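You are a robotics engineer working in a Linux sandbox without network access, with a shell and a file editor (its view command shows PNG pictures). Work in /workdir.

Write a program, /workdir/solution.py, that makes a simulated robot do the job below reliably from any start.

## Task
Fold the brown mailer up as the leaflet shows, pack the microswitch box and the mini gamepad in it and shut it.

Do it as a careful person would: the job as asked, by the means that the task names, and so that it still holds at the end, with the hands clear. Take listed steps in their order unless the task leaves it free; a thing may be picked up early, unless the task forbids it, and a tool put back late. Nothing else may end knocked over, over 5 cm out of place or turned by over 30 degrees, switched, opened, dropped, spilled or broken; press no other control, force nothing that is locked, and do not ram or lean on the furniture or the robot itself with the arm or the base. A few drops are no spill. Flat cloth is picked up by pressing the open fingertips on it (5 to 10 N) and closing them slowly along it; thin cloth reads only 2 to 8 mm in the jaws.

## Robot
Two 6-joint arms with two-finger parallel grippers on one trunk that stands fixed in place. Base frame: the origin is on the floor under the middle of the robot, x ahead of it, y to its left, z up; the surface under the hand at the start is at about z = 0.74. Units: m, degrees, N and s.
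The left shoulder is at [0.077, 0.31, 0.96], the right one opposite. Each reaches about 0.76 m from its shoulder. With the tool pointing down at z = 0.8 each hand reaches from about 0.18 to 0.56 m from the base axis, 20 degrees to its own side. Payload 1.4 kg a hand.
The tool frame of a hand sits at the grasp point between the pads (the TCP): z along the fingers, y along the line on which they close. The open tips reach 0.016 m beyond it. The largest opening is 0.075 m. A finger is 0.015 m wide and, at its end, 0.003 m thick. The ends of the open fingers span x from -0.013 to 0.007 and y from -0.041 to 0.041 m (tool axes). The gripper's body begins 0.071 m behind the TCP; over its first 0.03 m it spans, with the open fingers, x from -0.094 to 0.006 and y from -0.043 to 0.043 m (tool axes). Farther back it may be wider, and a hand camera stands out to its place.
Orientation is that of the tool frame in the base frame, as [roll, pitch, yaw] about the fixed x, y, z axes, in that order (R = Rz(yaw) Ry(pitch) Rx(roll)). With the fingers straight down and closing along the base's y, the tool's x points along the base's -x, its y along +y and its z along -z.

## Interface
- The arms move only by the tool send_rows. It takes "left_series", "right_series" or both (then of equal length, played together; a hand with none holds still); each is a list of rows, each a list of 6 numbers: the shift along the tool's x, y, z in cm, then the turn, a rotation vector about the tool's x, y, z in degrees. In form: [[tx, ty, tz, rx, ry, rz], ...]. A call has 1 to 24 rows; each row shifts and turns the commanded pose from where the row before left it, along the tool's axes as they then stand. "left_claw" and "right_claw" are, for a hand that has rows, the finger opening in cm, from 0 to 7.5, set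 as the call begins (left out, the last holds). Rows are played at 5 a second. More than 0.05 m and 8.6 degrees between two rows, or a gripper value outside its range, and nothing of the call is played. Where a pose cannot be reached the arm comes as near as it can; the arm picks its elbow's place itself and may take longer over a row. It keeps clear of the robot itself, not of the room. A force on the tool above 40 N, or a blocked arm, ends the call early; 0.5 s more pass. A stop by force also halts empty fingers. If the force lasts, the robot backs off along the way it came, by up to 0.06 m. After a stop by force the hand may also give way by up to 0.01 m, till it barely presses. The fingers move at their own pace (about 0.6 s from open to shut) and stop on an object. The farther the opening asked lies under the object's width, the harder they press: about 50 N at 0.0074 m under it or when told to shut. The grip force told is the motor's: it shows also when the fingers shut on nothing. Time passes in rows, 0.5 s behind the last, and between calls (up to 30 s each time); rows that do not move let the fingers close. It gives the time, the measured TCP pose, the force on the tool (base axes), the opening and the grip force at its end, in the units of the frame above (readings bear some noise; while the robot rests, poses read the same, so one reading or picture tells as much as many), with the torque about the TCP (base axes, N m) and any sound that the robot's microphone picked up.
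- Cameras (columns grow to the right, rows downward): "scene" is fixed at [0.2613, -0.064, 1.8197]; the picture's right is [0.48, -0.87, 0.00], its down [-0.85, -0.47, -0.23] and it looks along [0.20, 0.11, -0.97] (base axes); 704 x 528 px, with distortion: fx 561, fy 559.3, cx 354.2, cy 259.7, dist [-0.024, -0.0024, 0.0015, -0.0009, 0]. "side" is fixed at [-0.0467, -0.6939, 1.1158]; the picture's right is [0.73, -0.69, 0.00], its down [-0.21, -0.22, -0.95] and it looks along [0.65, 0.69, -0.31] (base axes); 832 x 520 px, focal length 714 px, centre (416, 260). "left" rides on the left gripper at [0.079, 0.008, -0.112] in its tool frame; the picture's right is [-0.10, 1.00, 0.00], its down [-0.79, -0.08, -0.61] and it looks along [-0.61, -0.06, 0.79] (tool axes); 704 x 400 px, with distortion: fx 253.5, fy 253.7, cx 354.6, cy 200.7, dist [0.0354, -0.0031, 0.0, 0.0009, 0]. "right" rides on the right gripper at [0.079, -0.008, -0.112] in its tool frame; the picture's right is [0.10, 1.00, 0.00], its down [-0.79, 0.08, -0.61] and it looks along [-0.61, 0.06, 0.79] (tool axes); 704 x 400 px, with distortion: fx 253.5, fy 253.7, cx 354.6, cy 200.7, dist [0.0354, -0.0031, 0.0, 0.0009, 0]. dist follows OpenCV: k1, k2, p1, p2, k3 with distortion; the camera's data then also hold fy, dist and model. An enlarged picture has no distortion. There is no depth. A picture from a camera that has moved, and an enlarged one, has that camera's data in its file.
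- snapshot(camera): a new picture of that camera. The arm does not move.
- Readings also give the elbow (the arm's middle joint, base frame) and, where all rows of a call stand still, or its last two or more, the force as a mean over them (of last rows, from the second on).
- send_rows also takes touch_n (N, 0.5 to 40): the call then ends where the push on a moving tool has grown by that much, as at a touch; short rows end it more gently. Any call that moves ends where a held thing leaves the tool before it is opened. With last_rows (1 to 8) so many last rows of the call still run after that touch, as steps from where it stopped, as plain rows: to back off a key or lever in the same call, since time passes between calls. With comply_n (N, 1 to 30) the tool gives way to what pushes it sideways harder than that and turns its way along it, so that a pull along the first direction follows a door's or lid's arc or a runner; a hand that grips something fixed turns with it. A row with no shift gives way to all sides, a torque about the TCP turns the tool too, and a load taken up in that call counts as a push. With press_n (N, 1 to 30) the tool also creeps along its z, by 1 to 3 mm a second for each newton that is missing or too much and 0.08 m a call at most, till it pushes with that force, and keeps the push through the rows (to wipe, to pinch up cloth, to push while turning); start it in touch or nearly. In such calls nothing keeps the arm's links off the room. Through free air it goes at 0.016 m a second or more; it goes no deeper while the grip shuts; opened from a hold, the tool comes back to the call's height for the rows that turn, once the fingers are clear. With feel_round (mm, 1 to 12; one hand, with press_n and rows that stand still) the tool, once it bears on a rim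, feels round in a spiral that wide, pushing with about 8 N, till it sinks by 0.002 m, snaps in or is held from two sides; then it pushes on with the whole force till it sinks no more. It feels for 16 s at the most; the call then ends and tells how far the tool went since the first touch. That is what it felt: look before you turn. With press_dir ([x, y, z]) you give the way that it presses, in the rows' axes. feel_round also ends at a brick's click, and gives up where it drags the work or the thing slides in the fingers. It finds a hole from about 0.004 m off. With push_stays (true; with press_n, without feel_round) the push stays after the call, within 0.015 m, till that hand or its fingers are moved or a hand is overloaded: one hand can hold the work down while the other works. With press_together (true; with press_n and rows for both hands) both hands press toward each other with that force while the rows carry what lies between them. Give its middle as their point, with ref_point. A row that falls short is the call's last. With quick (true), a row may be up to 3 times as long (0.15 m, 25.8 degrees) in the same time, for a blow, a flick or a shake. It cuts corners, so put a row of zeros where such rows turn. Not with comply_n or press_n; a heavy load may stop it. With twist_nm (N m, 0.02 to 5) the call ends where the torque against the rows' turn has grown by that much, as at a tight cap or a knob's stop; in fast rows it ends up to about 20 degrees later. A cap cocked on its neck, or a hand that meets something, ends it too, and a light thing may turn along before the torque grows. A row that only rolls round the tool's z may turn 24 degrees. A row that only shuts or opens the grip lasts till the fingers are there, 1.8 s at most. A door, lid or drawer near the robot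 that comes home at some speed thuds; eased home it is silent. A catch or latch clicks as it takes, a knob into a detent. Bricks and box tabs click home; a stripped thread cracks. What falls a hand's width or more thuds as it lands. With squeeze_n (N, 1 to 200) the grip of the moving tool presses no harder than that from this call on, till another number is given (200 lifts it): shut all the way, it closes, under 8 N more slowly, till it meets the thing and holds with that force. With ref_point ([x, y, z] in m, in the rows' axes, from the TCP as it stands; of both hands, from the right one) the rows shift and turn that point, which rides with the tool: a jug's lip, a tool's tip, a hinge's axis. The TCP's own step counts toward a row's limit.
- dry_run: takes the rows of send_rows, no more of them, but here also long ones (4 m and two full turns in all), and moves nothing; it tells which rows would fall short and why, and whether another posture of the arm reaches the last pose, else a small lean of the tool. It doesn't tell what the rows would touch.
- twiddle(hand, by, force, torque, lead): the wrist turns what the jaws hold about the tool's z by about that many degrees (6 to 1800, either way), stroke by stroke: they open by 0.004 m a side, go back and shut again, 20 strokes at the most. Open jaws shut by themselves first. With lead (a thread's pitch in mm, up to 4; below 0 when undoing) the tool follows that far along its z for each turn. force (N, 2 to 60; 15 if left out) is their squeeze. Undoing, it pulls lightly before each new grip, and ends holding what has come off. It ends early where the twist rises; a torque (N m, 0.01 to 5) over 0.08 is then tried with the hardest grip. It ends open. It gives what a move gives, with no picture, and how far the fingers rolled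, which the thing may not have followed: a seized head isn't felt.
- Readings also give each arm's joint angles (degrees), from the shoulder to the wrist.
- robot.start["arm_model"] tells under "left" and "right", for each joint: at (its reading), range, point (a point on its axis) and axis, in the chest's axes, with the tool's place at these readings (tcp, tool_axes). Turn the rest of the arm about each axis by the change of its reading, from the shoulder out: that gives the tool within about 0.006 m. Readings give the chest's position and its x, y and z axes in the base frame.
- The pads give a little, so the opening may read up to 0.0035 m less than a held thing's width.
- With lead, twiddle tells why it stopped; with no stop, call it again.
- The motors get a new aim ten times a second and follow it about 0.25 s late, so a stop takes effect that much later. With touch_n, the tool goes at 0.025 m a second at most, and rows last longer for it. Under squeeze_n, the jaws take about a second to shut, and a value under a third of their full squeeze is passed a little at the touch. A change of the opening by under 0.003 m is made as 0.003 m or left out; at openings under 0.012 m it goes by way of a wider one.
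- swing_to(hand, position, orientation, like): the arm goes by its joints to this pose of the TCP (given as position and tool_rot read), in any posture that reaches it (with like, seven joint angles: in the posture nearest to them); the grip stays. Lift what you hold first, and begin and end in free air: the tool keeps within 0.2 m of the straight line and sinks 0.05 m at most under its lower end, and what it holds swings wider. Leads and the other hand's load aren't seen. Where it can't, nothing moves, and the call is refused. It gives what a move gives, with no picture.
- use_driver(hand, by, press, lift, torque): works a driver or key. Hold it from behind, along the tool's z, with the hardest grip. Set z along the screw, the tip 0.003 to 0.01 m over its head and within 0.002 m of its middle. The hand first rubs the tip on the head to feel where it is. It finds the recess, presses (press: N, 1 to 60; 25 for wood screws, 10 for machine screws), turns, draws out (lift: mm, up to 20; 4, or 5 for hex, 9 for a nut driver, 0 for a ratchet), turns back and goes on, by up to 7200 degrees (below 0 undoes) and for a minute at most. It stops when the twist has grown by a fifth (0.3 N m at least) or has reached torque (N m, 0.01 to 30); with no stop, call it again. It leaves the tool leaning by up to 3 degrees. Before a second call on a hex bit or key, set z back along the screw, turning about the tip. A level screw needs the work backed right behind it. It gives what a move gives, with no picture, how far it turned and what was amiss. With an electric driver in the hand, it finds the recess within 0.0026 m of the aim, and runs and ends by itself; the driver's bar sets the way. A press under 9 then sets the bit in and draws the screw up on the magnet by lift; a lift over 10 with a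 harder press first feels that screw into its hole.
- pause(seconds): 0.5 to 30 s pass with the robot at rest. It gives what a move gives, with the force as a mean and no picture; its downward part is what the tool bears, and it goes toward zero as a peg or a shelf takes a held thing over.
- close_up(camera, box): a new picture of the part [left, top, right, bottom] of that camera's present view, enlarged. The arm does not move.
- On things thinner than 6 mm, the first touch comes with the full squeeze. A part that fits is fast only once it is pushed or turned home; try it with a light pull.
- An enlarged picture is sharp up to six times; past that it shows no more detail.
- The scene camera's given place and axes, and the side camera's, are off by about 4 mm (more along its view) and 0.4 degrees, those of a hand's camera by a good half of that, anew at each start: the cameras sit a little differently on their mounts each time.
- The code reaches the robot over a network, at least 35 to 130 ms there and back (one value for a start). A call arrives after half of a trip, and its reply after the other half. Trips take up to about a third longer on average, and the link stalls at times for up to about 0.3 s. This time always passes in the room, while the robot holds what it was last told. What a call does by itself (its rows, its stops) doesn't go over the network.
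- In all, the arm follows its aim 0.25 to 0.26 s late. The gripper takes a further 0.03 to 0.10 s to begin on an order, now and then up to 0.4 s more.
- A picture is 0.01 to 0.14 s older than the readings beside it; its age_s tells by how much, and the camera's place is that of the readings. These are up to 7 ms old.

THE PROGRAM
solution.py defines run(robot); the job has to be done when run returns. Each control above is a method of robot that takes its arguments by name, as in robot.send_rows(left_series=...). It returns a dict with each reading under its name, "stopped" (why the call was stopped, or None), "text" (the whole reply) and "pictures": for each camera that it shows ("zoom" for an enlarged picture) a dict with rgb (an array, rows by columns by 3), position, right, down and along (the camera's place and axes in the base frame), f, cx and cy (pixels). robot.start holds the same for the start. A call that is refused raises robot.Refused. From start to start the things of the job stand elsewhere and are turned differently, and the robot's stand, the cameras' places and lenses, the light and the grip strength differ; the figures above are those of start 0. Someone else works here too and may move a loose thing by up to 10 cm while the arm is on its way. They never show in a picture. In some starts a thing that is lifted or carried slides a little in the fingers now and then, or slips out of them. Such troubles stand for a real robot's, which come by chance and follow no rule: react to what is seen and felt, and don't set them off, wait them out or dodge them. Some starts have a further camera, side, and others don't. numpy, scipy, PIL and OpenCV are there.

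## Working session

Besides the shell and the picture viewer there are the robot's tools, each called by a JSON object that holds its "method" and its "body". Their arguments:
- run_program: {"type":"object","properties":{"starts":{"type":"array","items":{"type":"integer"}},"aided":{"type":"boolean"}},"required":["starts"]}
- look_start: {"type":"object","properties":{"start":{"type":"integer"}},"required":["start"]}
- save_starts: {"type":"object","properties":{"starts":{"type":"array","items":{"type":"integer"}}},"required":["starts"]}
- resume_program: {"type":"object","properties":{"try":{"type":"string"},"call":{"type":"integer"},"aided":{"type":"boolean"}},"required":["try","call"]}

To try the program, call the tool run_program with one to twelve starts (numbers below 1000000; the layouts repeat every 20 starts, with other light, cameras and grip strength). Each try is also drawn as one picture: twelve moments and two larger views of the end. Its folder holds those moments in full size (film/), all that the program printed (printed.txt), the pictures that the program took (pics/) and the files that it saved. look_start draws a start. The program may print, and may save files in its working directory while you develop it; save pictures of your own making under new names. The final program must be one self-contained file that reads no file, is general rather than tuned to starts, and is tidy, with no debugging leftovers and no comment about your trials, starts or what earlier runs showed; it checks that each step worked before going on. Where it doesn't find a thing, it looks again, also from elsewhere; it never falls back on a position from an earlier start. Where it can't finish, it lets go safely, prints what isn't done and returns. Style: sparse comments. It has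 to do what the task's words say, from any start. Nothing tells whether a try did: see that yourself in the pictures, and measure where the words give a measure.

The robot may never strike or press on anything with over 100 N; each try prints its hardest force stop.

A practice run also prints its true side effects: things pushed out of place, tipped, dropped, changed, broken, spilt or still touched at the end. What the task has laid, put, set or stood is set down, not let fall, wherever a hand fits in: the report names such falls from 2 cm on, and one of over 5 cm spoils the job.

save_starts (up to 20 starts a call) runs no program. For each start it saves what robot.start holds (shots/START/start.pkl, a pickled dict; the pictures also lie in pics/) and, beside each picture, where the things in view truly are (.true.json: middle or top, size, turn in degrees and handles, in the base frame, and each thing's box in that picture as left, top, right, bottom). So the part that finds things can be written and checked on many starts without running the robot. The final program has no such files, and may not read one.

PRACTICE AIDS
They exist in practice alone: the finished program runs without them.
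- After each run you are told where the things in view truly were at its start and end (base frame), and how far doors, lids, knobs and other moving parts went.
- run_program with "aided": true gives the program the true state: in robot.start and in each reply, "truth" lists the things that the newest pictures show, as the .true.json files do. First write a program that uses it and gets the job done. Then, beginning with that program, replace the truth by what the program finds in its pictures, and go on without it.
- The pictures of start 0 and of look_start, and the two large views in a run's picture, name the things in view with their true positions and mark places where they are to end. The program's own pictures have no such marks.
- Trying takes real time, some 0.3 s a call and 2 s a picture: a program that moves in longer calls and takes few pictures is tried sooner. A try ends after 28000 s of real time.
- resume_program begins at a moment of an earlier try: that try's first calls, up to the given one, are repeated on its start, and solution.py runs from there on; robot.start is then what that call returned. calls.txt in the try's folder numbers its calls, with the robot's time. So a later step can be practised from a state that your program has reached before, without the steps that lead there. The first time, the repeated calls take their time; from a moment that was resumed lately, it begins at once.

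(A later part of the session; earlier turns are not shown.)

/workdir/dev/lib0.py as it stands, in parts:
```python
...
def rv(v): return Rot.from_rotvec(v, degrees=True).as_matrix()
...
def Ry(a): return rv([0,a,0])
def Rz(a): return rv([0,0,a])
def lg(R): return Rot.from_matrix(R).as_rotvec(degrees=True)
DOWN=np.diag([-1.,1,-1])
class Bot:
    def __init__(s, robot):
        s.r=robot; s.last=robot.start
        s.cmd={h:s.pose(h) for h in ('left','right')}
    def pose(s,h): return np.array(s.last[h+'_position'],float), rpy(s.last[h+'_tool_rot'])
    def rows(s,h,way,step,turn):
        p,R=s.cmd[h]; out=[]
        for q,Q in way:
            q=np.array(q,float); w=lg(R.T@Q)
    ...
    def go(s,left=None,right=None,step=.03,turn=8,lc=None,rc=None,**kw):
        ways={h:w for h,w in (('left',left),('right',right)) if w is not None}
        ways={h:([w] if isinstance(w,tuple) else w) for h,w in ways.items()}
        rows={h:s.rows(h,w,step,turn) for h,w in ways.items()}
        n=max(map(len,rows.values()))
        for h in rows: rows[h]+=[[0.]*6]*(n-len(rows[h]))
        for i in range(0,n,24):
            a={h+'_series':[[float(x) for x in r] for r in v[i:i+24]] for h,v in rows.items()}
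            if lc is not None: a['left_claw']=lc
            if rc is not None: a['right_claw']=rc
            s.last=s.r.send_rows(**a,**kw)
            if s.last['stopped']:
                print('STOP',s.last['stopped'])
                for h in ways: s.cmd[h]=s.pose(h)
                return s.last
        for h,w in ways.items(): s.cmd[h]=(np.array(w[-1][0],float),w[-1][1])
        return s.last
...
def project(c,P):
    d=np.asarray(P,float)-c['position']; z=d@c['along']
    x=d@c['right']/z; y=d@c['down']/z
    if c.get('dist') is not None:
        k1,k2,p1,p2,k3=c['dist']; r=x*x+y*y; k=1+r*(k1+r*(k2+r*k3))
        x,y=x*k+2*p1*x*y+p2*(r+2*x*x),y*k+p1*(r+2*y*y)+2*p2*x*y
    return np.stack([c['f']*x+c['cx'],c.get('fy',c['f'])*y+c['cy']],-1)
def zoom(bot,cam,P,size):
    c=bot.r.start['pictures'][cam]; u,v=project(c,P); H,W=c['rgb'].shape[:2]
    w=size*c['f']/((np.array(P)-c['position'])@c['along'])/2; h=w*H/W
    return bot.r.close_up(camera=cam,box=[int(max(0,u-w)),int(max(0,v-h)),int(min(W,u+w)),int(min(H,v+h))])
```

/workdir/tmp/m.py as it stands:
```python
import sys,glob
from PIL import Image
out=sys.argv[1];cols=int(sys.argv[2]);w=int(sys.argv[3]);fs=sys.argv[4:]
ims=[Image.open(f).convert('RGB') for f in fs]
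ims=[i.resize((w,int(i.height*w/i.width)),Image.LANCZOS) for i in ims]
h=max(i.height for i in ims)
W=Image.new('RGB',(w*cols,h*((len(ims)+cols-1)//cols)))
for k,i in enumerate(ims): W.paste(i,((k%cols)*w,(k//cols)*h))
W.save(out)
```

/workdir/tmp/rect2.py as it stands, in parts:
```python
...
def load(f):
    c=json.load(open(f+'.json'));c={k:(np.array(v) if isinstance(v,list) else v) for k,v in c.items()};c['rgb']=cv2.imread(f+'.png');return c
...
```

View /workdir/tmp/a.png

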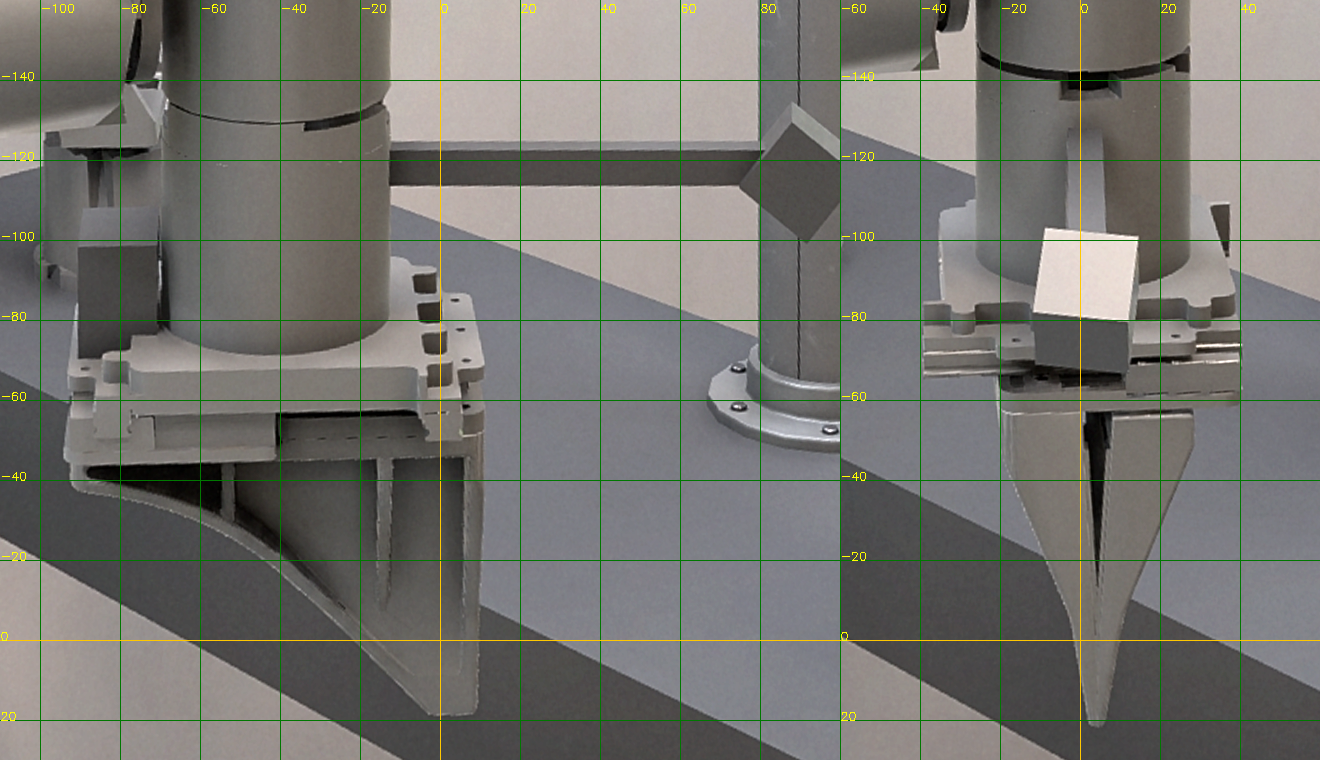

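View /workdir/tmp/b.png

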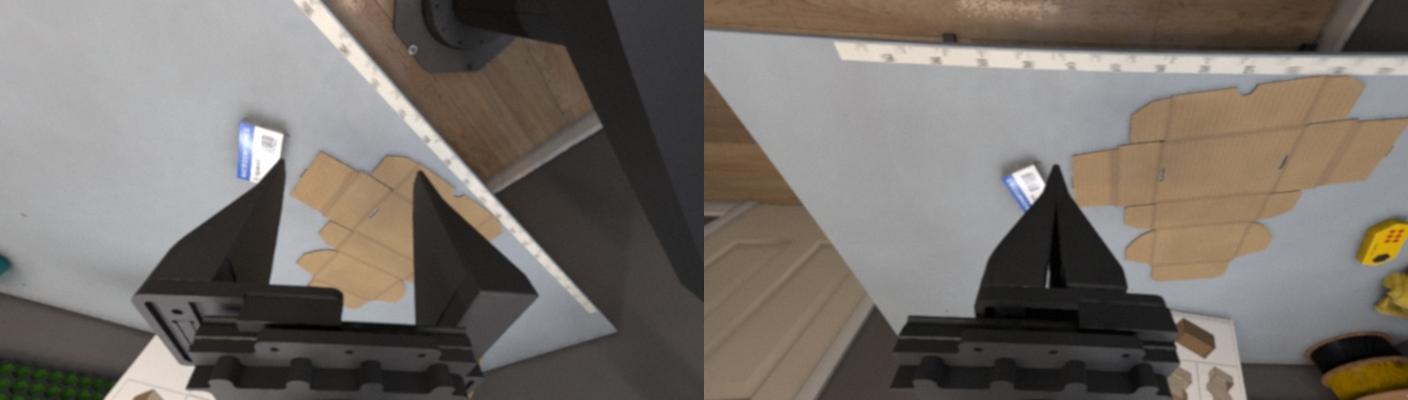

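```bash
cd /workdir
cat > dev/kin.py <<'E'
def rod(a,t):
    K=np.array([[0,-a[2],a[1]],[a[2],0,-a[0]],[-a[1],a[0],0]]); return np.eye(3)+np.sin(t)*K+(1-np.cos(t))*K@K
class Arm:
    def __init__(s,m,chest):
        k=[0,1,3,4,5,6]
        s.at=np.array(m['at'])[k]; s.lim=np.array(m['range'])[k]
        s.pt=np.array(m['point'])[k]+chest; ax=np.array(m['axis'])[k]; s.ax=ax/np.linalg.norm(ax,axis=1)[:,None]
        s.tcp=np.array(m['tcp'])+chest; U,_,V=np.linalg.svd(np.array(m['tool_axes']).T); s.R=U@V
    def fk(s,q,full=False):
        R=np.eye(3);t=np.zeros(3);pts=[];axs=[]
        for i in range(6):
            pts.append(R@s.pt[i]+t);axs.append(R@s.ax[i])
            Q=rod(s.ax[i],np.radians(q[i]-s.at[i]))
            t=t+R@(s.pt[i]-Q@s.pt[i]);R=R@Q
        p=R@s.tcp+t
        if full: return p,R@s.R,np.array(pts),np.array(axs)
        return p,R@s.R
    def ik(s,p,R,q=None,it=40):
        q=np.array(s.at if q is None else q,float)
        for _ in range(it):
            a,A,pts,axs=s.fk(q,True)
            e=np.r_[p-a,.2*np.radians(lg(R@A.T))]
            if np.linalg.norm(e)<1e-4: break
            J=np.vstack([np.cross(axs,a-pts).T,.2*axs.T])
            d=np.degrees(np.linalg.solve(J.T@J+1e-4*np.eye(6),J.T@e))
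            q=np.clip(q+d*min(1,25/np.abs(d).max()),s.lim[:,0],s.lim[:,1])
        return q,np.linalg.norm(e)
E
cat > tmp/reach.py <<'E'
exec(open('dev/lib0.py').read());exec(open('dev/kin.py').read())
st=pickle.load(open('shots/0/start.pkl','rb'))
A=Arm(st['arm_model']['right'],np.array([0,0,.96]))
print(A.fk([17.6,19.4,112.4,48.4,90,17.4])[0])
print(A.pt)
ys=np.arange(.25,-.31,-.05)
for name,R in (('down',DOWN),('yaw45',Rz(45)@DOWN),('yaw90',Rz(90)@DOWN),('yaw-90',Rz(-90)@DOWN),('yaw180',Rz(180)@DOWN),('yaw45 lean30',Rz(45)@Ry(-30)@DOWN),('yaw90 lean30',Rz(90)@Ry(-30)@DOWN),('yaw0 lean30',Ry(-30)@DOWN),('yaw-90 lean-30',Rz(-90)@Ry(30)@DOWN),('yaw0 lean-30',Ry(30)@DOWN)):
    s=name.ljust(16)
    for y in (.2,.1,0,-.1,-.2):
        ok=[x for x in np.arange(.1,.8,.02) if A.ik(np.array([x,y,.76]),R,[np.degrees(np.arctan2(y+.3,x-.06)),40,90,40,90,0])[1]<1e-3]
        s+=f' y{y}: '+(f'{min(ok):.2f}-{max(ok):.2f}' if ok else '   none  ')
    print(s)
E
python3 tmp/reach.py
```

```text
[ 0.3301 -0.2006  0.8503]
[[ 0.06   -0.3     0.9191]
 [ 0.0788 -0.293   0.96  ]
 [ 0.1621 -0.2623  1.2086]
 [ 0.3982 -0.1751  1.1927]
 [ 0.4354 -0.1614  1.1188]
 [ 0.3983 -0.1749  1.0834]]
down             y0.2: 0.10-0.20 y0.1: 0.10-0.36 y0: 0.10-0.46 y-0.1: 0.10-0.50 y-0.2: 0.10-0.54
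yaw45            y0.2: 0.10-0.10 y0.1: 0.10-0.34 y0: 0.10-0.44 y-0.1: 0.10-0.50 y-0.2: 0.10-0.54
yaw90            y0.2:    none   y0.1: 0.10-0.36 y0: 0.10-0.46 y-0.1: 0.10-0.52 y-0.2: 0.10-0.56
yaw-90           y0.2:    none   y0.1:    none   y0:    none   y-0.1: 0.36-0.56 y-0.2: 0.18-0.58
yaw180           y0.2: 0.10-0.28 y0.1: 0.10-0.30 y0: 0.10-0.26 y-0.1: 0.10-0.20 y-0.2: 0.10-0.14
yaw45 lean30     y0.2: 0.10-0.42 y0.1: 0.10-0.52 y0: 0.10-0.58 y-0.1: 0.10-0.62 y-0.2: 0.22-0.64
yaw90 lean30     y0.2: 0.10-0.38 y0.1: 0.10-0.48 y0: 0.10-0.54 y-0.1: 0.10-0.58 y-0.2: 0.18-0.58
yaw0 lean30      y0.2: 0.10-0.34 y0.1: 0.10-0.50 y0: 0.10-0.58 y-0.1: 0.10-0.64 y-0.2: 0.10-0.66
yaw-90 lean-30   y0.2:    none   y0.1:    none   y0: 0.46-0.58 y-0.1: 0.24-0.58 y-0.2: 0.16-0.58
yaw0 lean-30     y0.2:    none   y0.1: 0.10-0.24 y0: 0.10-0.32 y-0.1: 0.10-0.38 y-0.2: 0.10-0.40
```

```bash
cd /workdir; cat > dev/lib1.py <<'E'
LOG=open('log.txt','w')
def log(*a): print(*a,file=LOG,flush=True)
def truth(b):
    return {t['name']:t for t in b.last['truth']}
def ang(b):
    T=truth(b); s=' '.join(''.join(w[0] for w in n.split()[2:])+'=%.0f'%t['now'] for n,t in sorted(T.items()) if 'now' in t and abs(t['now'])>.6)
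    m=T.get('brown mailer'); return s+(' | %s %s tilt %s'%(m['centre'],m['yaw'],m['tilt']) if m else '')
def tool(az,laz=0,lean=0):
    d=Rz(laz)@[0,1,0]; return rv(np.cross([0,0,-1],d)*lean)@Rz(az+90)@DOWN
class MB(Bot):
    def frame(s):
        m=truth(s)['brown mailer']; s.o=np.array(m['centre'][:2]+[.74]); s.Rm=Rz(m['yaw'])
    def P(s,p,R,ref=(0,0,16)):
        Q=s.Rm@R; return (s.o+s.Rm@np.array(p,float)/1e3-Q@np.array(ref)/1e3,Q)
    def tip(s,h,ref=(0,0,16)):
        p,R=s.pose(h); return s.Rm.T@(p+R@np.array(ref)/1e3-s.o)*1e3
    def rep(s,h,tag=''):
        p,R=s.pose(h);q,Q=s.cmd[h]
        log(tag,h[0],'tip',np.round(s.tip(h),1),'err',np.round(s.Rm.T@(p-q)*1e3,1),np.round(s.Rm.T@lg(R@Q.T),1),'F',np.round(s.Rm.T@s.last[h+'_ft_force'],1),ang(s),s.last.get('sound',''))
    def see(s,cam,p=(0,50,20),size=.5):
        r=zoom(s,cam,s.o+s.Rm@np.array(p)/1e3,size); s.last=dict(s.last,truth=r['truth']); return r
E
cat > dev/e2.py <<'E'
def run(robot):
    b=MB(robot); b.frame()
    RL=tool(-60,-60,20); RR=tool(90,20,35)
    b.go(left=b.P([-50,20,100],RL),right=b.P([170,-150,100],RR),lc=0,rc=0); b.rep('left');b.rep('right')
    b.see('scene')
    for z in (20,10,5,0,-5,-10,-15,-20,-25):
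        b.go(left=b.P([-50,20,z],RL)); b.rep('left',z)
    b.go(right=b.P([50,-125,30],RR)); b.rep('right')
    for z in (10,5,0,-5,-10):
        b.go(right=b.P([50,-125,z],RR)); b.rep('right',z)
    b.see('side',[50,-100,20],.3)
    for y in (-120,-115,-110,-105,-100,-95):
        b.go(right=b.P([50,y,-5],RR)); b.rep('right',y)
    b.see('side',[50,-100,20],.3)
    for z in (0,5,10,15,20):
        b.go(right=b.P([50,-95,z],RR)); b.rep('right',z)
    b.see('side',[50,-100,20],.3);b.see('scene'); b.rep('right')
E
cat dev/lib0.py dev/kin.py dev/lib1.py dev/e2.py > solution.py
```

```text
(no output)
```

{"method": "run_program", "body": {"starts": [15], "aided": true}}

```text
start 15: the program ran to its end; ended at 24 s after 32 calls; force stops 0; side effects: mailer is still touched; picture: runs/004_start15/film.png
truly, at the start (base frame, m): brown mailer middle [0.322, -0.013, 0.741], turned -87.0 degrees; microswitch box middle [0.385, -0.27, 0.748], turned -152.0 degrees; brown mailer inside top [0.326, -0.013, 0.743], turned -87.0 degrees; mini gamepad middle [0.331, 0.37, 0.748], turned 127.0 degrees; brown mailer right outer wall middle [0.328, -0.131, 0.741], turned to -0.0 degrees (shut 90.0, open 0.0); brown mailer right wall top middle [0.33, -0.163, 0.741], turned to -0.0 degrees (shut 90.0, open 0.0); brown mailer right front ear middle [0.248, -0.124, 0.741], turned to -0.0 degrees (shut 90.0, open 0.0); brown mailer right inner wall middle [0.331, -0.195, 0.741], turned to -0.0 degrees (shut 90.0, open 0.0); brown mailer left wall top middle [0.315, 0.138, 0.741], turned to -0.0 degrees (shut 90.0, open 0.0); brown mailer left inner wall middle [0.313, 0.17, 0.741], turned to -0.0 degrees (shut 90.0, open 0.0); brown mailer right back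 ear middle [0.407, -0.116, 0.741], turned to 0.0 degrees (shut 90.0, open 0.0); brown mailer left outer wall middle [0.316, 0.105, 0.741], turned to -0.0 degrees (shut 90.0, open 0.0); brown mailer front wall middle [0.242, -0.017, 0.741], turned to 0.0 degrees (shut 90.0, open 0.0); brown mailer left front ear middle [0.237, 0.091, 0.741], turned to -0.0 degrees (shut 90.0, open 0.0); brown mailer left back ear middle [0.396, 0.099, 0.741], turned to 0.0 degrees (shut 90.0, open 0.0); brown mailer back wall middle [0.403, -0.009, 0.741], turned to -0.0 degrees (shut 90.0, open 0.0)
truly, at the end (base frame, m): brown mailer middle [0.323, -0.013, 0.741], turned -87.0 degrees; microswitch box middle [0.385, -0.27, 0.748], turned -152.0 degrees; brown mailer inside top [0.327, -0.013, 0.743], turned -87.0 degrees; mini gamepad middle [0.331, 0.37, 0.748], turned 127.0 degrees; brown mailer left outer wall middle [0.317, 0.105, 0.742], turned to 0.0 degrees (shut 90.0, open 0.0); brown mailer left back ear middle [0.397, 0.098, 0.742], turned to 0.0 degrees (shut 90.0, open 0.0); brown mailer right front ear middle [0.248, -0.124, 0.742], turned to -0.0 degrees (shut 90.0, open 0.0); brown mailer front wall middle [0.242, -0.017, 0.742], turned to 0.0 degrees (shut 90.0, open 0.0); brown mailer back wall middle [0.404, -0.009, 0.741], turned to 0.0 degrees (shut 90.0, open 0.0); brown mailer left wall top middle [0.315, 0.138, 0.742], turned to -0.0 degrees (shut 90.0, open 0.0); brown mailer right outer wall middle [0.328, -0.131, 0.742], turned to -0.0 degrees (shut 90.0, open 0.0); brown mailer left front ear middle [0.238, 0.09, 0.742], turned to 0.0 degrees (shut 90.0, open 0.0); brown mailer left inner wall middle [0.314, 0.169, 0.742], turned to -0.0 degrees (shut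 90.0, open 0.0); brown mailer right wall top middle [0.33, -0.164, 0.742], turned to -0.0 degrees (shut 90.0, open 0.0); brown mailer left lid wing middle [0.478, 0.093, 0.742], turned to 0.0 degrees (shut 90.0, open 0.0); brown mailer right inner wall middle [0.332, -0.196, 0.742], turned to -0.0 degrees (shut 90.0, open 0.0)
truly, parts that move: brown mailer right outer wall turns from 90 (shut) to 0 (open) degrees: -0 at the start, -0 to -0 on the way, -0 at the end; brown mailer right wall top turns from 90 (shut) to 0 (open) degrees: -0 at the start, -0 to -0 on the way, -0 at the end; brown mailer right front ear turns from 90 (shut) to 0 (open) degrees: -0 at the start, -0 to -0 on the way, -0 at the end; brown mailer right inner wall turns from 90 (shut) to 0 (open) degrees: -0 at the start, -0 to -0 on the way, -0 at the end; brown mailer left wall top turns from 90 (shut) to 0 (open) degrees: -0 at the start, -0 to -0 on the way, -0 at the end; brown mailer left inner wall turns from 90 (shut) to 0 (open) degrees: -0 at the start, -0 to -0 on the way, -0 at the end; brown mailer right back ear turns from 90 (shut) to 0 (open) degrees: 0 at the start, 0 to 0 on the way, 0 at the end; brown mailer left outer wall turns from 90 (shut) to 0 (open) degrees: -0 at the start, -0 to -0 on the way, 0 at the end
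```

```bash
cd /workdir; d=$(ls -d runs/* | tail -1); ls $d; cat $d/log.txt; python3 tmp/m.py tmp/a.png 2 600 $(ls $d/pics/*zoom.png | tail -4)
```

```text
calls.txt
film
film.png
log.txt
pics
printed.txt
solution.py
 l tip [-51.4  22.8 102.1] err [-1.3  2.7  2.1] [0.3 0.2 0.3] F [-0.1  0.7  1.6]  | [0.322, -0.013, 0.741] -87.0 tilt 0 
 r tip [ 155.2 -117.7  134.3] err [-16.5  33.4  35.2] [ -7.8   4.9 -19.9] F [-0.2  1.3  1.6]  | [0.322, -0.013, 0.741] -87.0 tilt 0 
20 l tip [-50.1  24.2  23.6] err [-0.1  4.1  3.6] [0.4 0.1 0.1] F [2.8 0.9 3.2]  | [0.322, -0.013, 0.741] -87.0 tilt 0 
10 l tip [-50.2  21.7  12.9] err [-0.1  1.6  2.9] [0.3 0.1 0.1] F [-4.3 -3.1  3. ]  | [0.322, -0.013, 0.741] -87.0 tilt 0 
5 l tip [-50.4  22.5   8.4] err [-0.4  2.4  3.4] [ 0.3 -0.1  0.2] F [-0.6  0.2  2.4]  | [0.322, -0.013, 0.741] -87.0 tilt 0 
0 l tip [-50.2  22.4   8. ] err [-0.2  2.3  8. ] [ 0.3 -0.   0.1] F [-1.7 -0.9  6.1]  | [0.322, -0.013, 0.741] -87.0 tilt 0 
-5 l tip [-50.3  22.2   7.8] err [-0.3  2.1 12.8] [ 0.3 -0.   0.1] F [-2.3 -2.4  9.3]  | [0.322, -0.013, 0.741] -87.0 tilt 0 
-10 l tip [-50.   22.4   7.1] err [-0.   2.3 17.1] [0.3 0.1 0.1] F [-5.8 -4.2 12.8]  | [0.322, -0.013, 0.741] -87.0 tilt 0 
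-15 l tip [-50.5  22.7   6.7] err [-0.5  2.7 21.7] [0.2 0.  0.2] F [-4.4 -4.4 16.6]  | [0.322, -0.013, 0.741] -87.0 tilt 0 
-20 l tip [-50.3  22.7   6.1] err [-0.3  2.6 26.1] [0.3 0.1 0.2] F [-5.3 -5.2 21.5]  | [0.322, -0.013, 0.741] -87.0 tilt 0 
-25 l tip [-50.3  22.7   5.7] err [-0.3  2.6 30.7] [0.2 0.  0.2] F [-5.9 -7.1 23.4]  | [0.322, -0.013, 0.741] -87.0 tilt 0 
 r tip [ 48.1 -66.3  63.8] err [-3.8 59.9 34.8] [ -8.2   4.  -20.1] F [ 2.3 -0.5  1.3]  | [0.322, -0.013, 0.741] -87.0 tilt 0 
10 r tip [ 44.2 -66.2  45.9] err [-7.6 59.9 36.9] [ -8.1   4.2 -20. ] F [ 0.8 -0.3  3.2]  | [0.322, -0.013, 0.741] -87.0 tilt 0 
5 r tip [ 43.2 -65.8  41.6] err [-8.6 60.4 37.6] [ -8.2   4.2 -20. ] F [0.  0.2 2.7]  | [0.322, -0.013, 0.741] -87.0 tilt 0 
0 r tip [ 43.8 -65.9  37.2] err [-8.  60.3 38.2] [ -8.2   4.2 -20.1] F [-0.4  0.6  0.8]  | [0.322, -0.013, 0.741] -87.0 tilt 0 
-5 r tip [ 43.5 -67.6  32.3] err [-8.3 58.6 38.3] [ -8.2   4.3 -20. ] F [0.1 1.  1.8]  | [0.322, -0.013, 0.741] -87.0 tilt 0 
-10 r tip [ 42.9 -67.5  28. ] err [-8.9 58.7 39. ] [ -8.2   4.2 -20. ] F [0.7 0.1 2.7]  | [0.322, -0.013, 0.741] -87.0 tilt 0 
-120 r tip [ 45.9 -63.7  28.8] err [-6.  57.5 34.8] [ -8.1   3.9 -20.1] F [-0.7 -2.2 -3.6]  | [0.322, -0.013, 0.741] -87.0 tilt 0 
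-115 r tip [ 48.6 -58.4  28.8] err [-3.3 57.7 34.8] [ -7.9   3.9 -20.3] F [-2.2  0.2  0.1]  | [0.323, -0.013, 0.741] -87.0 tilt 0 
-110 r tip [ 49.6 -54.8  29.1] err [-2.3 56.3 35.1] [ -7.8   4.  -20.3] F [-0.  -0.4  0.1]  | [0.323, -0.013, 0.741] -87.0 tilt 0 
-105 r tip [ 51.7 -49.4  29. ] err [-0.2 56.7 35. ] [ -7.7   4.1 -20.4] F [ 1.  -1.   0.6]  | [0.323, -0.013, 0.741] -87.0 tilt 0 
-100 r tip [ 53.4 -45.8  27. ] err [ 1.4 55.3 33. ] [ -7.8   3.9 -20.3] F [ 1.2 -2.1  1.3]  | [0.323, -0.013, 0.741] -87.0 tilt 0 
-95 r tip [ 54.7 -41.3  27.7] err [ 2.8 54.7 33.7] [ -7.7   4.  -20.4] F [ 1.9 -2.8  2.4]  | [0.323, -0.013, 0.741] -87.0 tilt 0 
0 r tip [ 56.  -39.5  29.9] err [ 4.  56.6 30.9] [ -7.8   3.8 -20.3] F [-0.6  0.4 -1.5]  | [0.323, -0.013, 0.741] -87.0 tilt 0 
5 r tip [ 56.5 -39.7  35.2] err [ 4.6 56.3 31.2] [ -7.7   3.9 -20.3] F [-1.3 -0.6 -2.6]  | [0.323, -0.013, 0.741] -87.0 tilt 0 
10 r tip [ 56.4 -39.2  39.5] err [ 4.4 56.8 30.5] [ -7.7   3.9 -20.3] F [-0.3 -0.4 -1.7]  | [0.323, -0.013, 0.741] -87.0 tilt 0 
15 r tip [ 57.2 -37.9  44.9] err [ 5.3 58.2 30.9] [ -7.7   3.9 -20.3] F [-2.1  0.  -2.8]  | [0.323, -0.013, 0.741] -87.0 tilt 0 
20 r tip [ 57.6 -37.5  49.5] err [ 5.6 58.6 30.5] [ -7.7   3.9 -20.3] F [-3.9  1.5 -4.7]  | [0.323, -0.013, 0.741] -87.0 tilt 0 
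 r tip [ 57.6 -37.5  49.5] err [ 5.6 58.6 30.5] [ -7.7   3.9 -20.3] F [-3.9  1.5 -4.7]  | [0.323, -0.013, 0.741] -87.0 tilt 0 
```

```bash
cd /workdir; cat > tmp/top.py <<'E'
exec(open('dev/lib0.py').read())
outs=[]
for s in range(20):
    c=pickle.load(open(f'shots/{s}/start.pkl','rb'))['pictures']['scene']
    Y,X=np.meshgrid(np.arange(.6,-.6,-.004),np.arange(.9,.05,-.004))
    uv=project(c,np.stack([X,Y,0*X+.74],-1)).astype('f4')
    im=cv2.remap(c['rgb'][...,::-1].copy(),uv[...,0],uv[...,1],cv2.INTER_AREA)
    for x in (.2,.4,.6,.8): cv2.line(im,(0,int((.9-x)/.004)),(300,int((.9-x)/.004)),(0,255,255),1)
    cv2.line(im,(150,0),(150,300),(0,255,255),1);cv2.putText(im,str(s),(3,15),0,.6,(255,255,255),2)
    outs.append(im)
cv2.imwrite('tmp/a.png',np.vstack([np.hstack(outs[i*5:i*5+5]) for i in range(4)]))
E
python3 tmp/top.py; cat runs/004_start15/calls.txt | head -3
```

```text
1 2.8 s send_rows
2 2.8 s close_up
3 4.0 s send_rows
```

View /workdir/tmp/a.png

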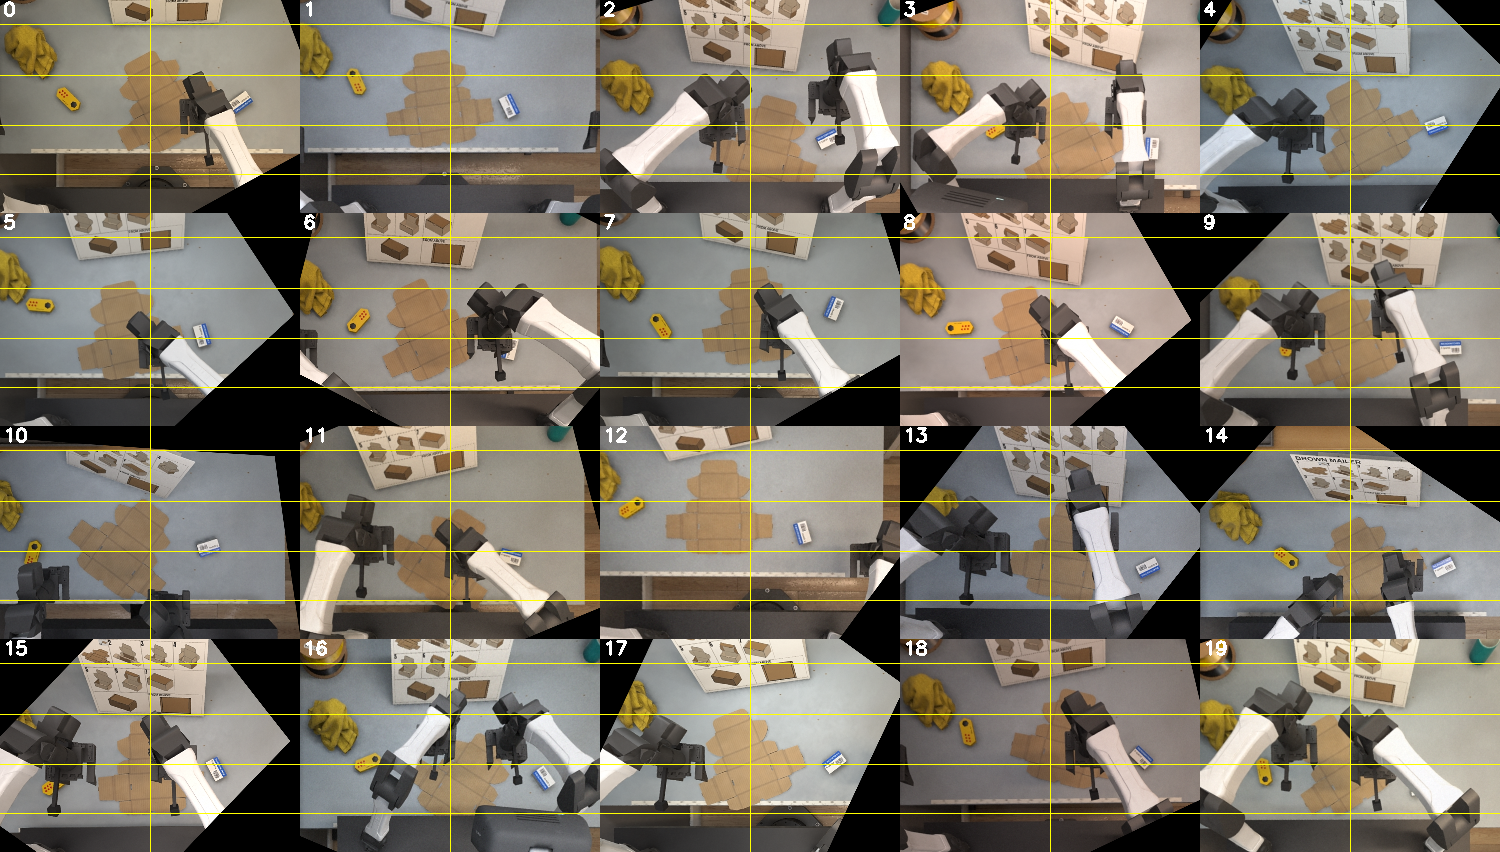

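```bash
cd /workdir
cat > tmp/ikt.py <<'E'
exec(open('dev/lib0.py').read());exec(open('dev/kin.py').read())
st=pickle.load(open('shots/0/start.pkl','rb'))
AR={h:Arm(st['arm_model'][h],np.array([0,0,.96])) for h in ('left','right')}
def tool(az,laz=0,lean=0):
    d=Rz(laz)@[0,1,0]; return rv(np.cross([0,0,-1],d)*lean)@Rz(az+90)@DOWN
def solve(h,p,R,o=(.35,0,.74),yaw=-90):
    Q=Rz(yaw)@R;P=np.array(o)+Rz(yaw)@np.array(p)/1e3-Q@[0,0,.016]
    A=AR[h];sg=1 if h=='right' else -1
    best=None
    for j6 in (0,-90,90):
        q,e=A.ik(P,Q,[sg*np.degrees(np.arctan2(P[1]+sg*.3,P[0]-.06)),40,90,40,90,j6])
        if best is None or e<best[1]: best=(q,e)
        if e<1e-3: break
    q,e=best
    m=np.min(np.minimum(q-A.lim[:,0],A.lim[:,1]-q))
    return q,e,m
def table(h,p,laz,lean,o=(.35,0,.74)):
    s=f'{h} {p} laz {laz} lean {lean}: '
    for az in range(-135,181,45):
        q,e,m=solve(h,p,tool(az,laz,lean),o)
        s+=f' {az}:'+('--' if e>1e-3 else '%2.0f'%min(m,99))
    print(s)
if __name__=='__main__':
    for o in ((.31,0,.74),(.40,0,.74)):
        print(o)
        for lean in (0,20,35,50): table('right',(50,-115,0),0,lean,o)
        for lean in (0,35,50): table('right',(215,0,0),90,lean,o)
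        for lean in (0,35,50): table('right',(135,80,0),90,lean,o)
        for lean in (0,35): table('right',(40,80,30),180,lean,o)
        for lean in (0,30): table('right',(0,0,0),45,lean,o)
        for lean in (0,30): table('right',(60,0,20),-90,lean,o)
E
python3 tmp/ikt.py
```

```text
(0.31, 0, 0.74)
right (50, -115, 0) laz 0 lean 0:  -135:-- -90:-- -45:20 0:49 45:55 90:54 135:47 180: 8
right (50, -115, 0) laz 0 lean 20:  -135:-- -90:-- -45: 9 0:38 45:45 90:46 135:42 180:20
right (50, -115, 0) laz 0 lean 35:  -135:-- -90:-- -45: 0 0:33 45:41 90:44 135:42 180:30
right (50, -115, 0) laz 0 lean 50:  -135:-- -90:-- -45:-- 0:32 45:38 90:38 135:38 180:39
right (215, 0, 0) laz 90 lean 0:  -135:-- -90:19 -45:44 0:49 45:49 90:43 135:11 180:--
right (215, 0, 0) laz 90 lean 35:  -135:-- -90:39 -45:45 0:46 45:42 90:33 135:-- 180:--
right (215, 0, 0) laz 90 lean 50:  -135:11 -90:41 -45:40 0:39 45:39 90:19 135:-- 180:--
right (135, 80, 0) laz 90 lean 0:  -135:-- -90: 8 -45:52 0:48 45:48 90:51 135:16 180:--
right (135, 80, 0) laz 90 lean 35:  -135:-- -90:23 -45:53 0:54 45:54 90:48 135: 2 180:--
right (135, 80, 0) laz 90 lean 50:  -135:-- -90:29 -45:38 0:38 45:39 90:39 135:-- 180:--
right (40, 80, 30) laz 180 lean 0:  -135:-- -90:-- -45:40 0:35 45:34 90:37 135:27 180:--
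right (40, 80, 30) laz 180 lean 35:  -135:-- -90:-- -45:-- 0:-- 45:-- 90:-- 135:-- 180:--
right (0, 0, 0) laz 45 lean 0:  -135:-- -90:-- -45:29 0:47 45:44 90:46 135:40 180:--
right (0, 0, 0) laz 45 lean 30:  -135:-- -90:-- -45:29 0:44 45:47 90:46 135:40 180:--
right (60, 0, 20) laz -90 lean 0:  -135:-- -90:-- -45:36 0:49 45:48 90:50 135:34 180:--
right (60, 0, 20) laz -90 lean 30:  -135:-- -90:-- -45:19 0:15 45:12 90:14 135:18 180:--
(0.4, 0, 0.74)
right (50, -115, 0) laz 0 lean 0:  -135:-- -90:-- -45:32 0:55 45:53 90:54 135:38 180:--
right (50, -115, 0) laz 0 lean 20:  -135:-- -90:-- -45:26 0:49 45:54 90:53 135:46 180: 1
right (50, -115, 0) laz 0 lean 35:  -135:-- -90:-- -45:22 0:39 45:45 90:47 135:42 180: 6
right (50, -115, 0) laz 0 lean 50:  -135:-- -90:-- -45:20 0:32 45:40 90:41 135:40 180: 8
right (215, 0, 0) laz 90 lean 0:  -135:-- -90:21 -45:54 0:51 45:52 90:49 135: 4 180:--
right (215, 0, 0) laz 90 lean 35:  -135:-- -90:39 -45:53 0:53 45:53 90:31 135:-- 180:--
right (215, 0, 0) laz 90 lean 50:  -135: 4 -90:40 -45:39 0:39 45:38 90:21 135:-- 180:--
right (135, 80, 0) laz 90 lean 0:  -135:-- -90:12 -45:37 0:31 45:32 90:37 135:10 180:--
right (135, 80, 0) laz 90 lean 35:  -135:-- -90:24 -45:52 0:49 45:51 90:44 135:-- 180:--
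right (135, 80, 0) laz 90 lean 50:  -135:-- -90:29 -45:38 0:38 45:38 90:39 135:-- 180:--
right (40, 80, 30) laz 180 lean 0:  -135:-- -90: 1 -45:23 0: 6 45:-- 90:18 135:20 180:--
right (40, 80, 30) laz 180 lean 35:  -135:-- -90:-- -45:-- 0:-- 45:-- 90:-- 135:-- 180:--
right (0, 0, 0) laz 45 lean 0:  -135:-- -90:-- -45:37 0:33 45:30 90:34 135:30 180:--
right (0, 0, 0) laz 45 lean 30:  -135:-- -90:-- -45:38 0:63 45:65 90:61 135:30 180:--
right (60, 0, 20) laz -90 lean 0:  -135:-- -90:-- -45:42 0:37 45:36 90:39 135:24 180:--
right (60, 0, 20) laz -90 lean 30:  -135:-- -90:-- -45: 6 0:-- 45:-- 90:-- 135: 8 180:--
```

```bash
cd /workdir; python3 - <<'E'
s=open('dev/lib0.py').read()
s=s.replace("""            if s.last['stopped']:
                print('STOP',s.last['stopped'])""","""            extra(s.last)
            if s.last['stopped']:
                log('STOP',s.last['stopped'])""")
s=s.replace("class Bot:","""def extra(r):
    x=[l for l in r['text'].split('\\n') if not l.startswith(('t:','left_','right_','chest','left joints allow','right joints allow'))]
    if x: log('   >>',' / '.join(x))
class Bot:""")
open('dev/lib0.py','w').write(s)
E
cat > dev/e2.py <<'E'
def run(robot):
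    b=MB(robot); b.frame()
    RL=tool(-60,-60,20); RR=tool(90,20,35)
    log(robot.dry_run(right_series=[list(map(float,r)) for r in b.rows('right',[b.P([170,-150,100],RR)],.03,8)])['text'])
    RR=tool(90,0,30)
    b.go(left=b.P([-50,20,100],RL),right=b.P([150,-60,100],RR),lc=0,rc=0); b.rep('left');b.rep('right')
    b.see('scene')
    b.go(left=b.P([-50,20,-5],RL)); b.rep('left')
    b.go(right=b.P([50,-125,30],RR)); b.rep('right')
    for z in (10,5,0,-5):
        b.go(right=b.P([50,-125,z],RR)); b.rep('right',z)
    b.see('side',[50,-100,20],.3)
    for y in (-120,-115,-110,-105,-100):
        b.go(right=b.P([50,y,-2],RR)); b.rep('right',y)
    b.see('side',[50,-100,20],.3)
    for z in (2,6,10,15,20):
        b.go(right=b.P([50,-100,z],RR)); b.rep('right',z)
    b.see('side',[50,-100,20],.3);b.see('scene'); b.rep('right')
E
cat > mk.sh <<'E'
cat dev/lib0.py dev/kin.py dev/lib1.py dev/$1.py > solution.py
E
cat > show.sh <<'E'
d=$(ls -d runs/* | tail -1); echo $d; cat $d/log.txt; python3 tmp/m.py tmp/a.png ${2:-2} ${3:-500} $(ls $d/pics/*.png | grep -v /000_ | tail -${1:-4})
E
sh mk.sh e2
```

```text
(no output)
```

{"method": "run_program", "body": {"starts": [15], "aided": true}}

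```text
start 15: the program ran to its end; ended at 17 s after 23 calls; force stops 0; side effects: mailer is still touched; picture: runs/005_start15/film.png
truly, at the start (base frame, m): brown mailer middle [0.322, -0.013, 0.741], turned -87.0 degrees; microswitch box middle [0.385, -0.27, 0.748], turned -152.0 degrees; brown mailer inside top [0.326, -0.013, 0.743], turned -87.0 degrees; mini gamepad middle [0.331, 0.37, 0.748], turned 127.0 degrees; brown mailer right outer wall middle [0.328, -0.131, 0.741], turned to -0.0 degrees (shut 90.0, open 0.0); brown mailer right wall top middle [0.33, -0.163, 0.741], turned to -0.0 degrees (shut 90.0, open 0.0); brown mailer right front ear middle [0.248, -0.124, 0.741], turned to -0.0 degrees (shut 90.0, open 0.0); brown mailer right inner wall middle [0.331, -0.195, 0.741], turned to -0.0 degrees (shut 90.0, open 0.0); brown mailer left wall top middle [0.315, 0.138, 0.741], turned to -0.0 degrees (shut 90.0, open 0.0); brown mailer left inner wall middle [0.313, 0.17, 0.741], turned to -0.0 degrees (shut 90.0, open 0.0); brown mailer right back ear middle [0.407, -0.116, 0.741], turned to 0.0 degrees (shut 90.0, open 0.0); brown mailer left outer wall middle [0.316, 0.105, 0.741], turned to -0.0 degrees (shut 90.0, open 0.0); brown mailer front wall middle [0.242, -0.017, 0.741], turned to 0.0 degrees (shut 90.0, open 0.0); brown mailer left front ear middle [0.237, 0.091, 0.741], turned to -0.0 degrees (shut 90.0, open 0.0); brown mailer left back ear middle [0.396, 0.099, 0.741], turned to 0.0 degrees (shut 90.0, open 0.0); brown mailer back wall middle [0.403, -0.009, 0.741], turned to -0.0 degrees (shut 90.0, open 0.0)
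truly, at the end (base frame, m): brown mailer middle [0.322, -0.013, 0.741], turned -87.0 degrees; microswitch box middle [0.385, -0.27, 0.748], turned -152.0 degrees; brown mailer inside top [0.326, -0.013, 0.743], turned -87.0 degrees; mini gamepad middle [0.331, 0.37, 0.748], turned 127.0 degrees; brown mailer left outer wall middle [0.317, 0.105, 0.742], turned to 0.1 degrees (shut 90.0, open 0.0); brown mailer left back ear middle [0.397, 0.098, 0.742], turned to 0.1 degrees (shut 90.0, open 0.0); brown mailer back wall middle [0.403, -0.009, 0.741], turned to 0.0 degrees (shut 90.0, open 0.0); brown mailer left wall top middle [0.315, 0.138, 0.742], turned to -0.0 degrees (shut 90.0, open 0.0); brown mailer right front ear middle [0.248, -0.124, 0.742], turned to -0.0 degrees (shut 90.0, open 0.0); brown mailer left front ear middle [0.238, 0.091, 0.742], turned to 0.0 degrees (shut 90.0, open 0.0); brown mailer left inner wall middle [0.313, 0.17, 0.742], turned to -0.0 degrees (shut 90.0, open 0.0); brown mailer front wall middle [0.242, -0.017, 0.742], turned to 0.0 degrees (shut 90.0, open 0.0); brown mailer right outer wall middle [0.328, -0.131, 0.742], turned to -0.0 degrees (shut 90.0, open 0.0); brown mailer left lid wing middle [0.478, 0.094, 0.742], turned to -0.0 degrees (shut 90.0, open 0.0); brown mailer right wall top middle [0.33, -0.164, 0.742], turned to -0.0 degrees (shut 90.0, open 0.0); brown mailer lid middle [0.483, -0.005, 0.742], turned to -0.0 degrees (shut 90.0, open 0.0)
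truly, parts that move: brown mailer right outer wall turns from 90 (shut) to 0 (open) degrees: -0 at the start, -0 to -0 on the way, -0 at the end; brown mailer right wall top turns from 90 (shut) to 0 (open) degrees: -0 at the start, -0 to -0 on the way, -0 at the end; brown mailer right front ear turns from 90 (shut) to 0 (open) degrees: -0 at the start, -0 to -0 on the way, -0 at the end; brown mailer right inner wall turns from 90 (shut) to 0 (open) degrees: -0 at the start, -0 to -0 on the way, -0 at the end; brown mailer left wall top turns from 90 (shut) to 0 (open) degrees: -0 at the start, -0 to -0 on the way, -0 at the end; brown mailer left inner wall turns from 90 (shut) to 0 (open) degrees: -0 at the start, -0 to -0 on the way, -0 at the end; brown mailer right back ear turns from 90 (shut) to 0 (open) degrees: 0 at the start, 0 to 0 on the way, 0 at the end; brown mailer left outer wall turns from 90 (shut) to 0 (open) degrees: -0 at the start, -0 to 0.1 on the way, 0.1 at the end
```

```bash
cd /workdir; sh show.sh
```

```text
runs/005_start15
right hand would fall short: row 11, 12, 13 (row 11: the arm would meet the robot's body; short by 0.013 m and 6.0 degrees; no clear posture reaches the last pose from here)
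 l tip [-51.2  22.4 101.4] err [-1.2  2.3  1.4] [0.2 0.  0.6] F [0.1 0.9 1.6]  | [0.322, -0.013, 0.741] -87.0 tilt 0 
 r tip [150.1 -60.6  97.7] err [ 0.1 -0.5 -2.3] [-0.6  0.2 -0.3] F [-1.7  1.2 -0.5]  | [0.322, -0.013, 0.741] -87.0 tilt 0 
 l tip [-50.8  23.5   7.7] err [-0.9  3.4 12.7] [ 0.4 -0.1  0.3] F [-0.5 -1.4 11.4]  | [0.322, -0.013, 0.741] -87.0 tilt 0 
   >> right hand out of reach, approached as far as the arm can: row 3 (row 3: the arm would meet the robot's body; short by 0.019 m and 0.0 degrees)
 r tip [107.1 -93.2  68.5] err [57.1 31.9 38.5] [-0.2 -0.3  0.2] F [ 2.  -0.5 -0.2]  | [0.322, -0.013, 0.741] -87.0 tilt 0 
   >> right hand out of reach, approached as far as the arm can: row 1 (row 1: the arm would meet the robot's body; short by 0.022 m and 0.0 degrees)
10 r tip [107.1 -93.2  68.5] err [57.1 31.9 58.5] [-0.2 -0.3  0.2] F [ 1.6 -0.4  0.4]  | [0.322, -0.013, 0.741] -87.0 tilt 0 
   >> right hand out of reach, approached as far as the arm can: row 1 (row 1: the arm would meet the robot's body; short by 0.005 m and 0.0 degrees)
5 r tip [107.1 -93.2  68.5] err [57.1 31.9 63.5] [-0.2 -0.3  0.2] F [1.7 0.3 0.9]  | [0.322, -0.013, 0.741] -87.0 tilt 0 
   >> right hand out of reach, approached as far as the arm can: row 1 (row 1: the arm would meet the robot's body; short by 0.004 m and 0.0 degrees)
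0 r tip [107.1 -93.2  68.5] err [57.1 31.9 68.5] [-0.2 -0.3  0.2] F [ 0.5 -1.1  0.3]  | [0.322, -0.013, 0.741] -87.0 tilt 0 
   >> right hand out of reach, approached as far as the arm can: row 1 (row 1: the arm would meet the robot's body; short by 0.005 m and 0.0 degrees)
-5 r tip [107.1 -93.2  68.5] err [57.1 31.9 73.5] [-0.2 -0.3  0.2] F [2.8 0.1 0.7]  | [0.322, -0.013, 0.741] -87.0 tilt 0 
-120 r tip [103.9 -88.2  71.7] err [53.9 31.7 73.6] [0.1 0.  0.1] F [ 1.2 -1.9 -0.7]  | [0.322, -0.013, 0.741] -87.0 tilt 0 
-115 r tip [106.1 -82.6  72. ] err [56.  32.3 73.9] [ 0.2 -0.3  0. ] F [ 1.6 -1.8  0.9]  | [0.322, -0.013, 0.741] -87.0 tilt 0 
-110 r tip [105.9 -78.1  73.4] err [55.8 31.8 75.3] [ 0.2 -0.3 -0.1] F [ 0.8 -0.7  0.1]  | [0.322, -0.013, 0.741] -87.0 tilt 0 
-105 r tip [105.5 -73.2  73.4] err [55.4 31.8 75.3] [ 0.3 -0.3  0. ] F [ 0.9 -1.7  0.5]  | [0.322, -0.013, 0.741] -87.0 tilt 0 
-100 r tip [106.1 -68.3  73.7] err [56.  31.6 75.6] [ 0.2 -0.4  0. ] F [-2.3 -1.9 -1.2]  | [0.322, -0.013, 0.741] -87.0 tilt 0 
2 r tip [106.  -67.6  76.3] err [55.9 32.4 74.2] [ 0.2 -0.5 -0.1] F [ 0.5 -1.7 -1.4]  | [0.322, -0.013, 0.741] -87.0 tilt 0 
6 r tip [105.2 -68.   80.4] err [55.2 31.9 74.3] [ 0.3 -0.4  0.2] F [ 4.3  0.1 -1.6]  | [0.322, -0.013, 0.741] -87.0 tilt 0 
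10 r tip [105.  -67.5  84.4] err [54.9 32.4 74.3] [ 0.3 -0.4  0.2] F [-4.8  3.  -3. ]  | [0.322, -0.013, 0.741] -87.0 tilt 0 
15 r tip [106.  -67.3  89.4] err [55.9 32.7 74.3] [ 0.2 -0.4  0. ] F [-0.2 -0.2 -1.8]  | [0.322, -0.013, 0.741] -87.0 tilt 0 
20 r tip [106.7 -67.5  94.7] err [56.6 32.4 74.6] [ 0.2 -0.5  0. ] F [-1.4  0.5 -3.4]  | [0.322, -0.013, 0.741] -87.0 tilt 0 
 r tip [106.7 -67.5  94.7] err [56.6 32.4 74.6] [ 0.2 -0.5  0. ] F [-1.4  0.5 -3.4]  | [0.322, -0.013, 0.741] -87.0 tilt 0 
```

```bash
cd /workdir; python3 - <<'E'
s=open('dev/lib0.py').read()
s=s.replace("""    if x: log('   >>',' / '.join(x))""","""    if x: log('   >>',' / '.join(x))
    if 'out of reach' in r['text']: raise SystemExit""")
open('dev/lib0.py','w').write(s)
E
cat > dev/e2.py <<'E'
def run(robot):
    b=MB(robot); b.frame()
    RL=tool(-60,-60,20); RR=tool(90,0,30)
    b.go(left=b.P([-50,20,100],RL),right=b.P([150,-60,100],RR),lc=0,rc=0); b.rep('left');b.rep('right')
    b.see('scene')
    b.go(left=b.P([-50,20,-5],RL)); b.rep('left')
    b.go(right=b.P([50,-125,30],RR)); b.rep('right')
    for z in (10,5,0,-5):
        b.go(right=b.P([50,-125,z],RR)); b.rep('right',z)
    b.see('side',[50,-100,20],.3)
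    for y in (-120,-115,-110,-105,-100):
        b.go(right=b.P([50,y,-2],RR)); b.rep('right',y)
    b.see('side',[50,-100,20],.3)
    for z in (2,6,10,15,20):
        b.go(right=b.P([50,-100,z],RR)); b.rep('right',z)
    b.see('side',[50,-100,20],.3);b.see('scene'); b.rep('right')
E
sh mk.sh e2
```

```text
(no output)
```

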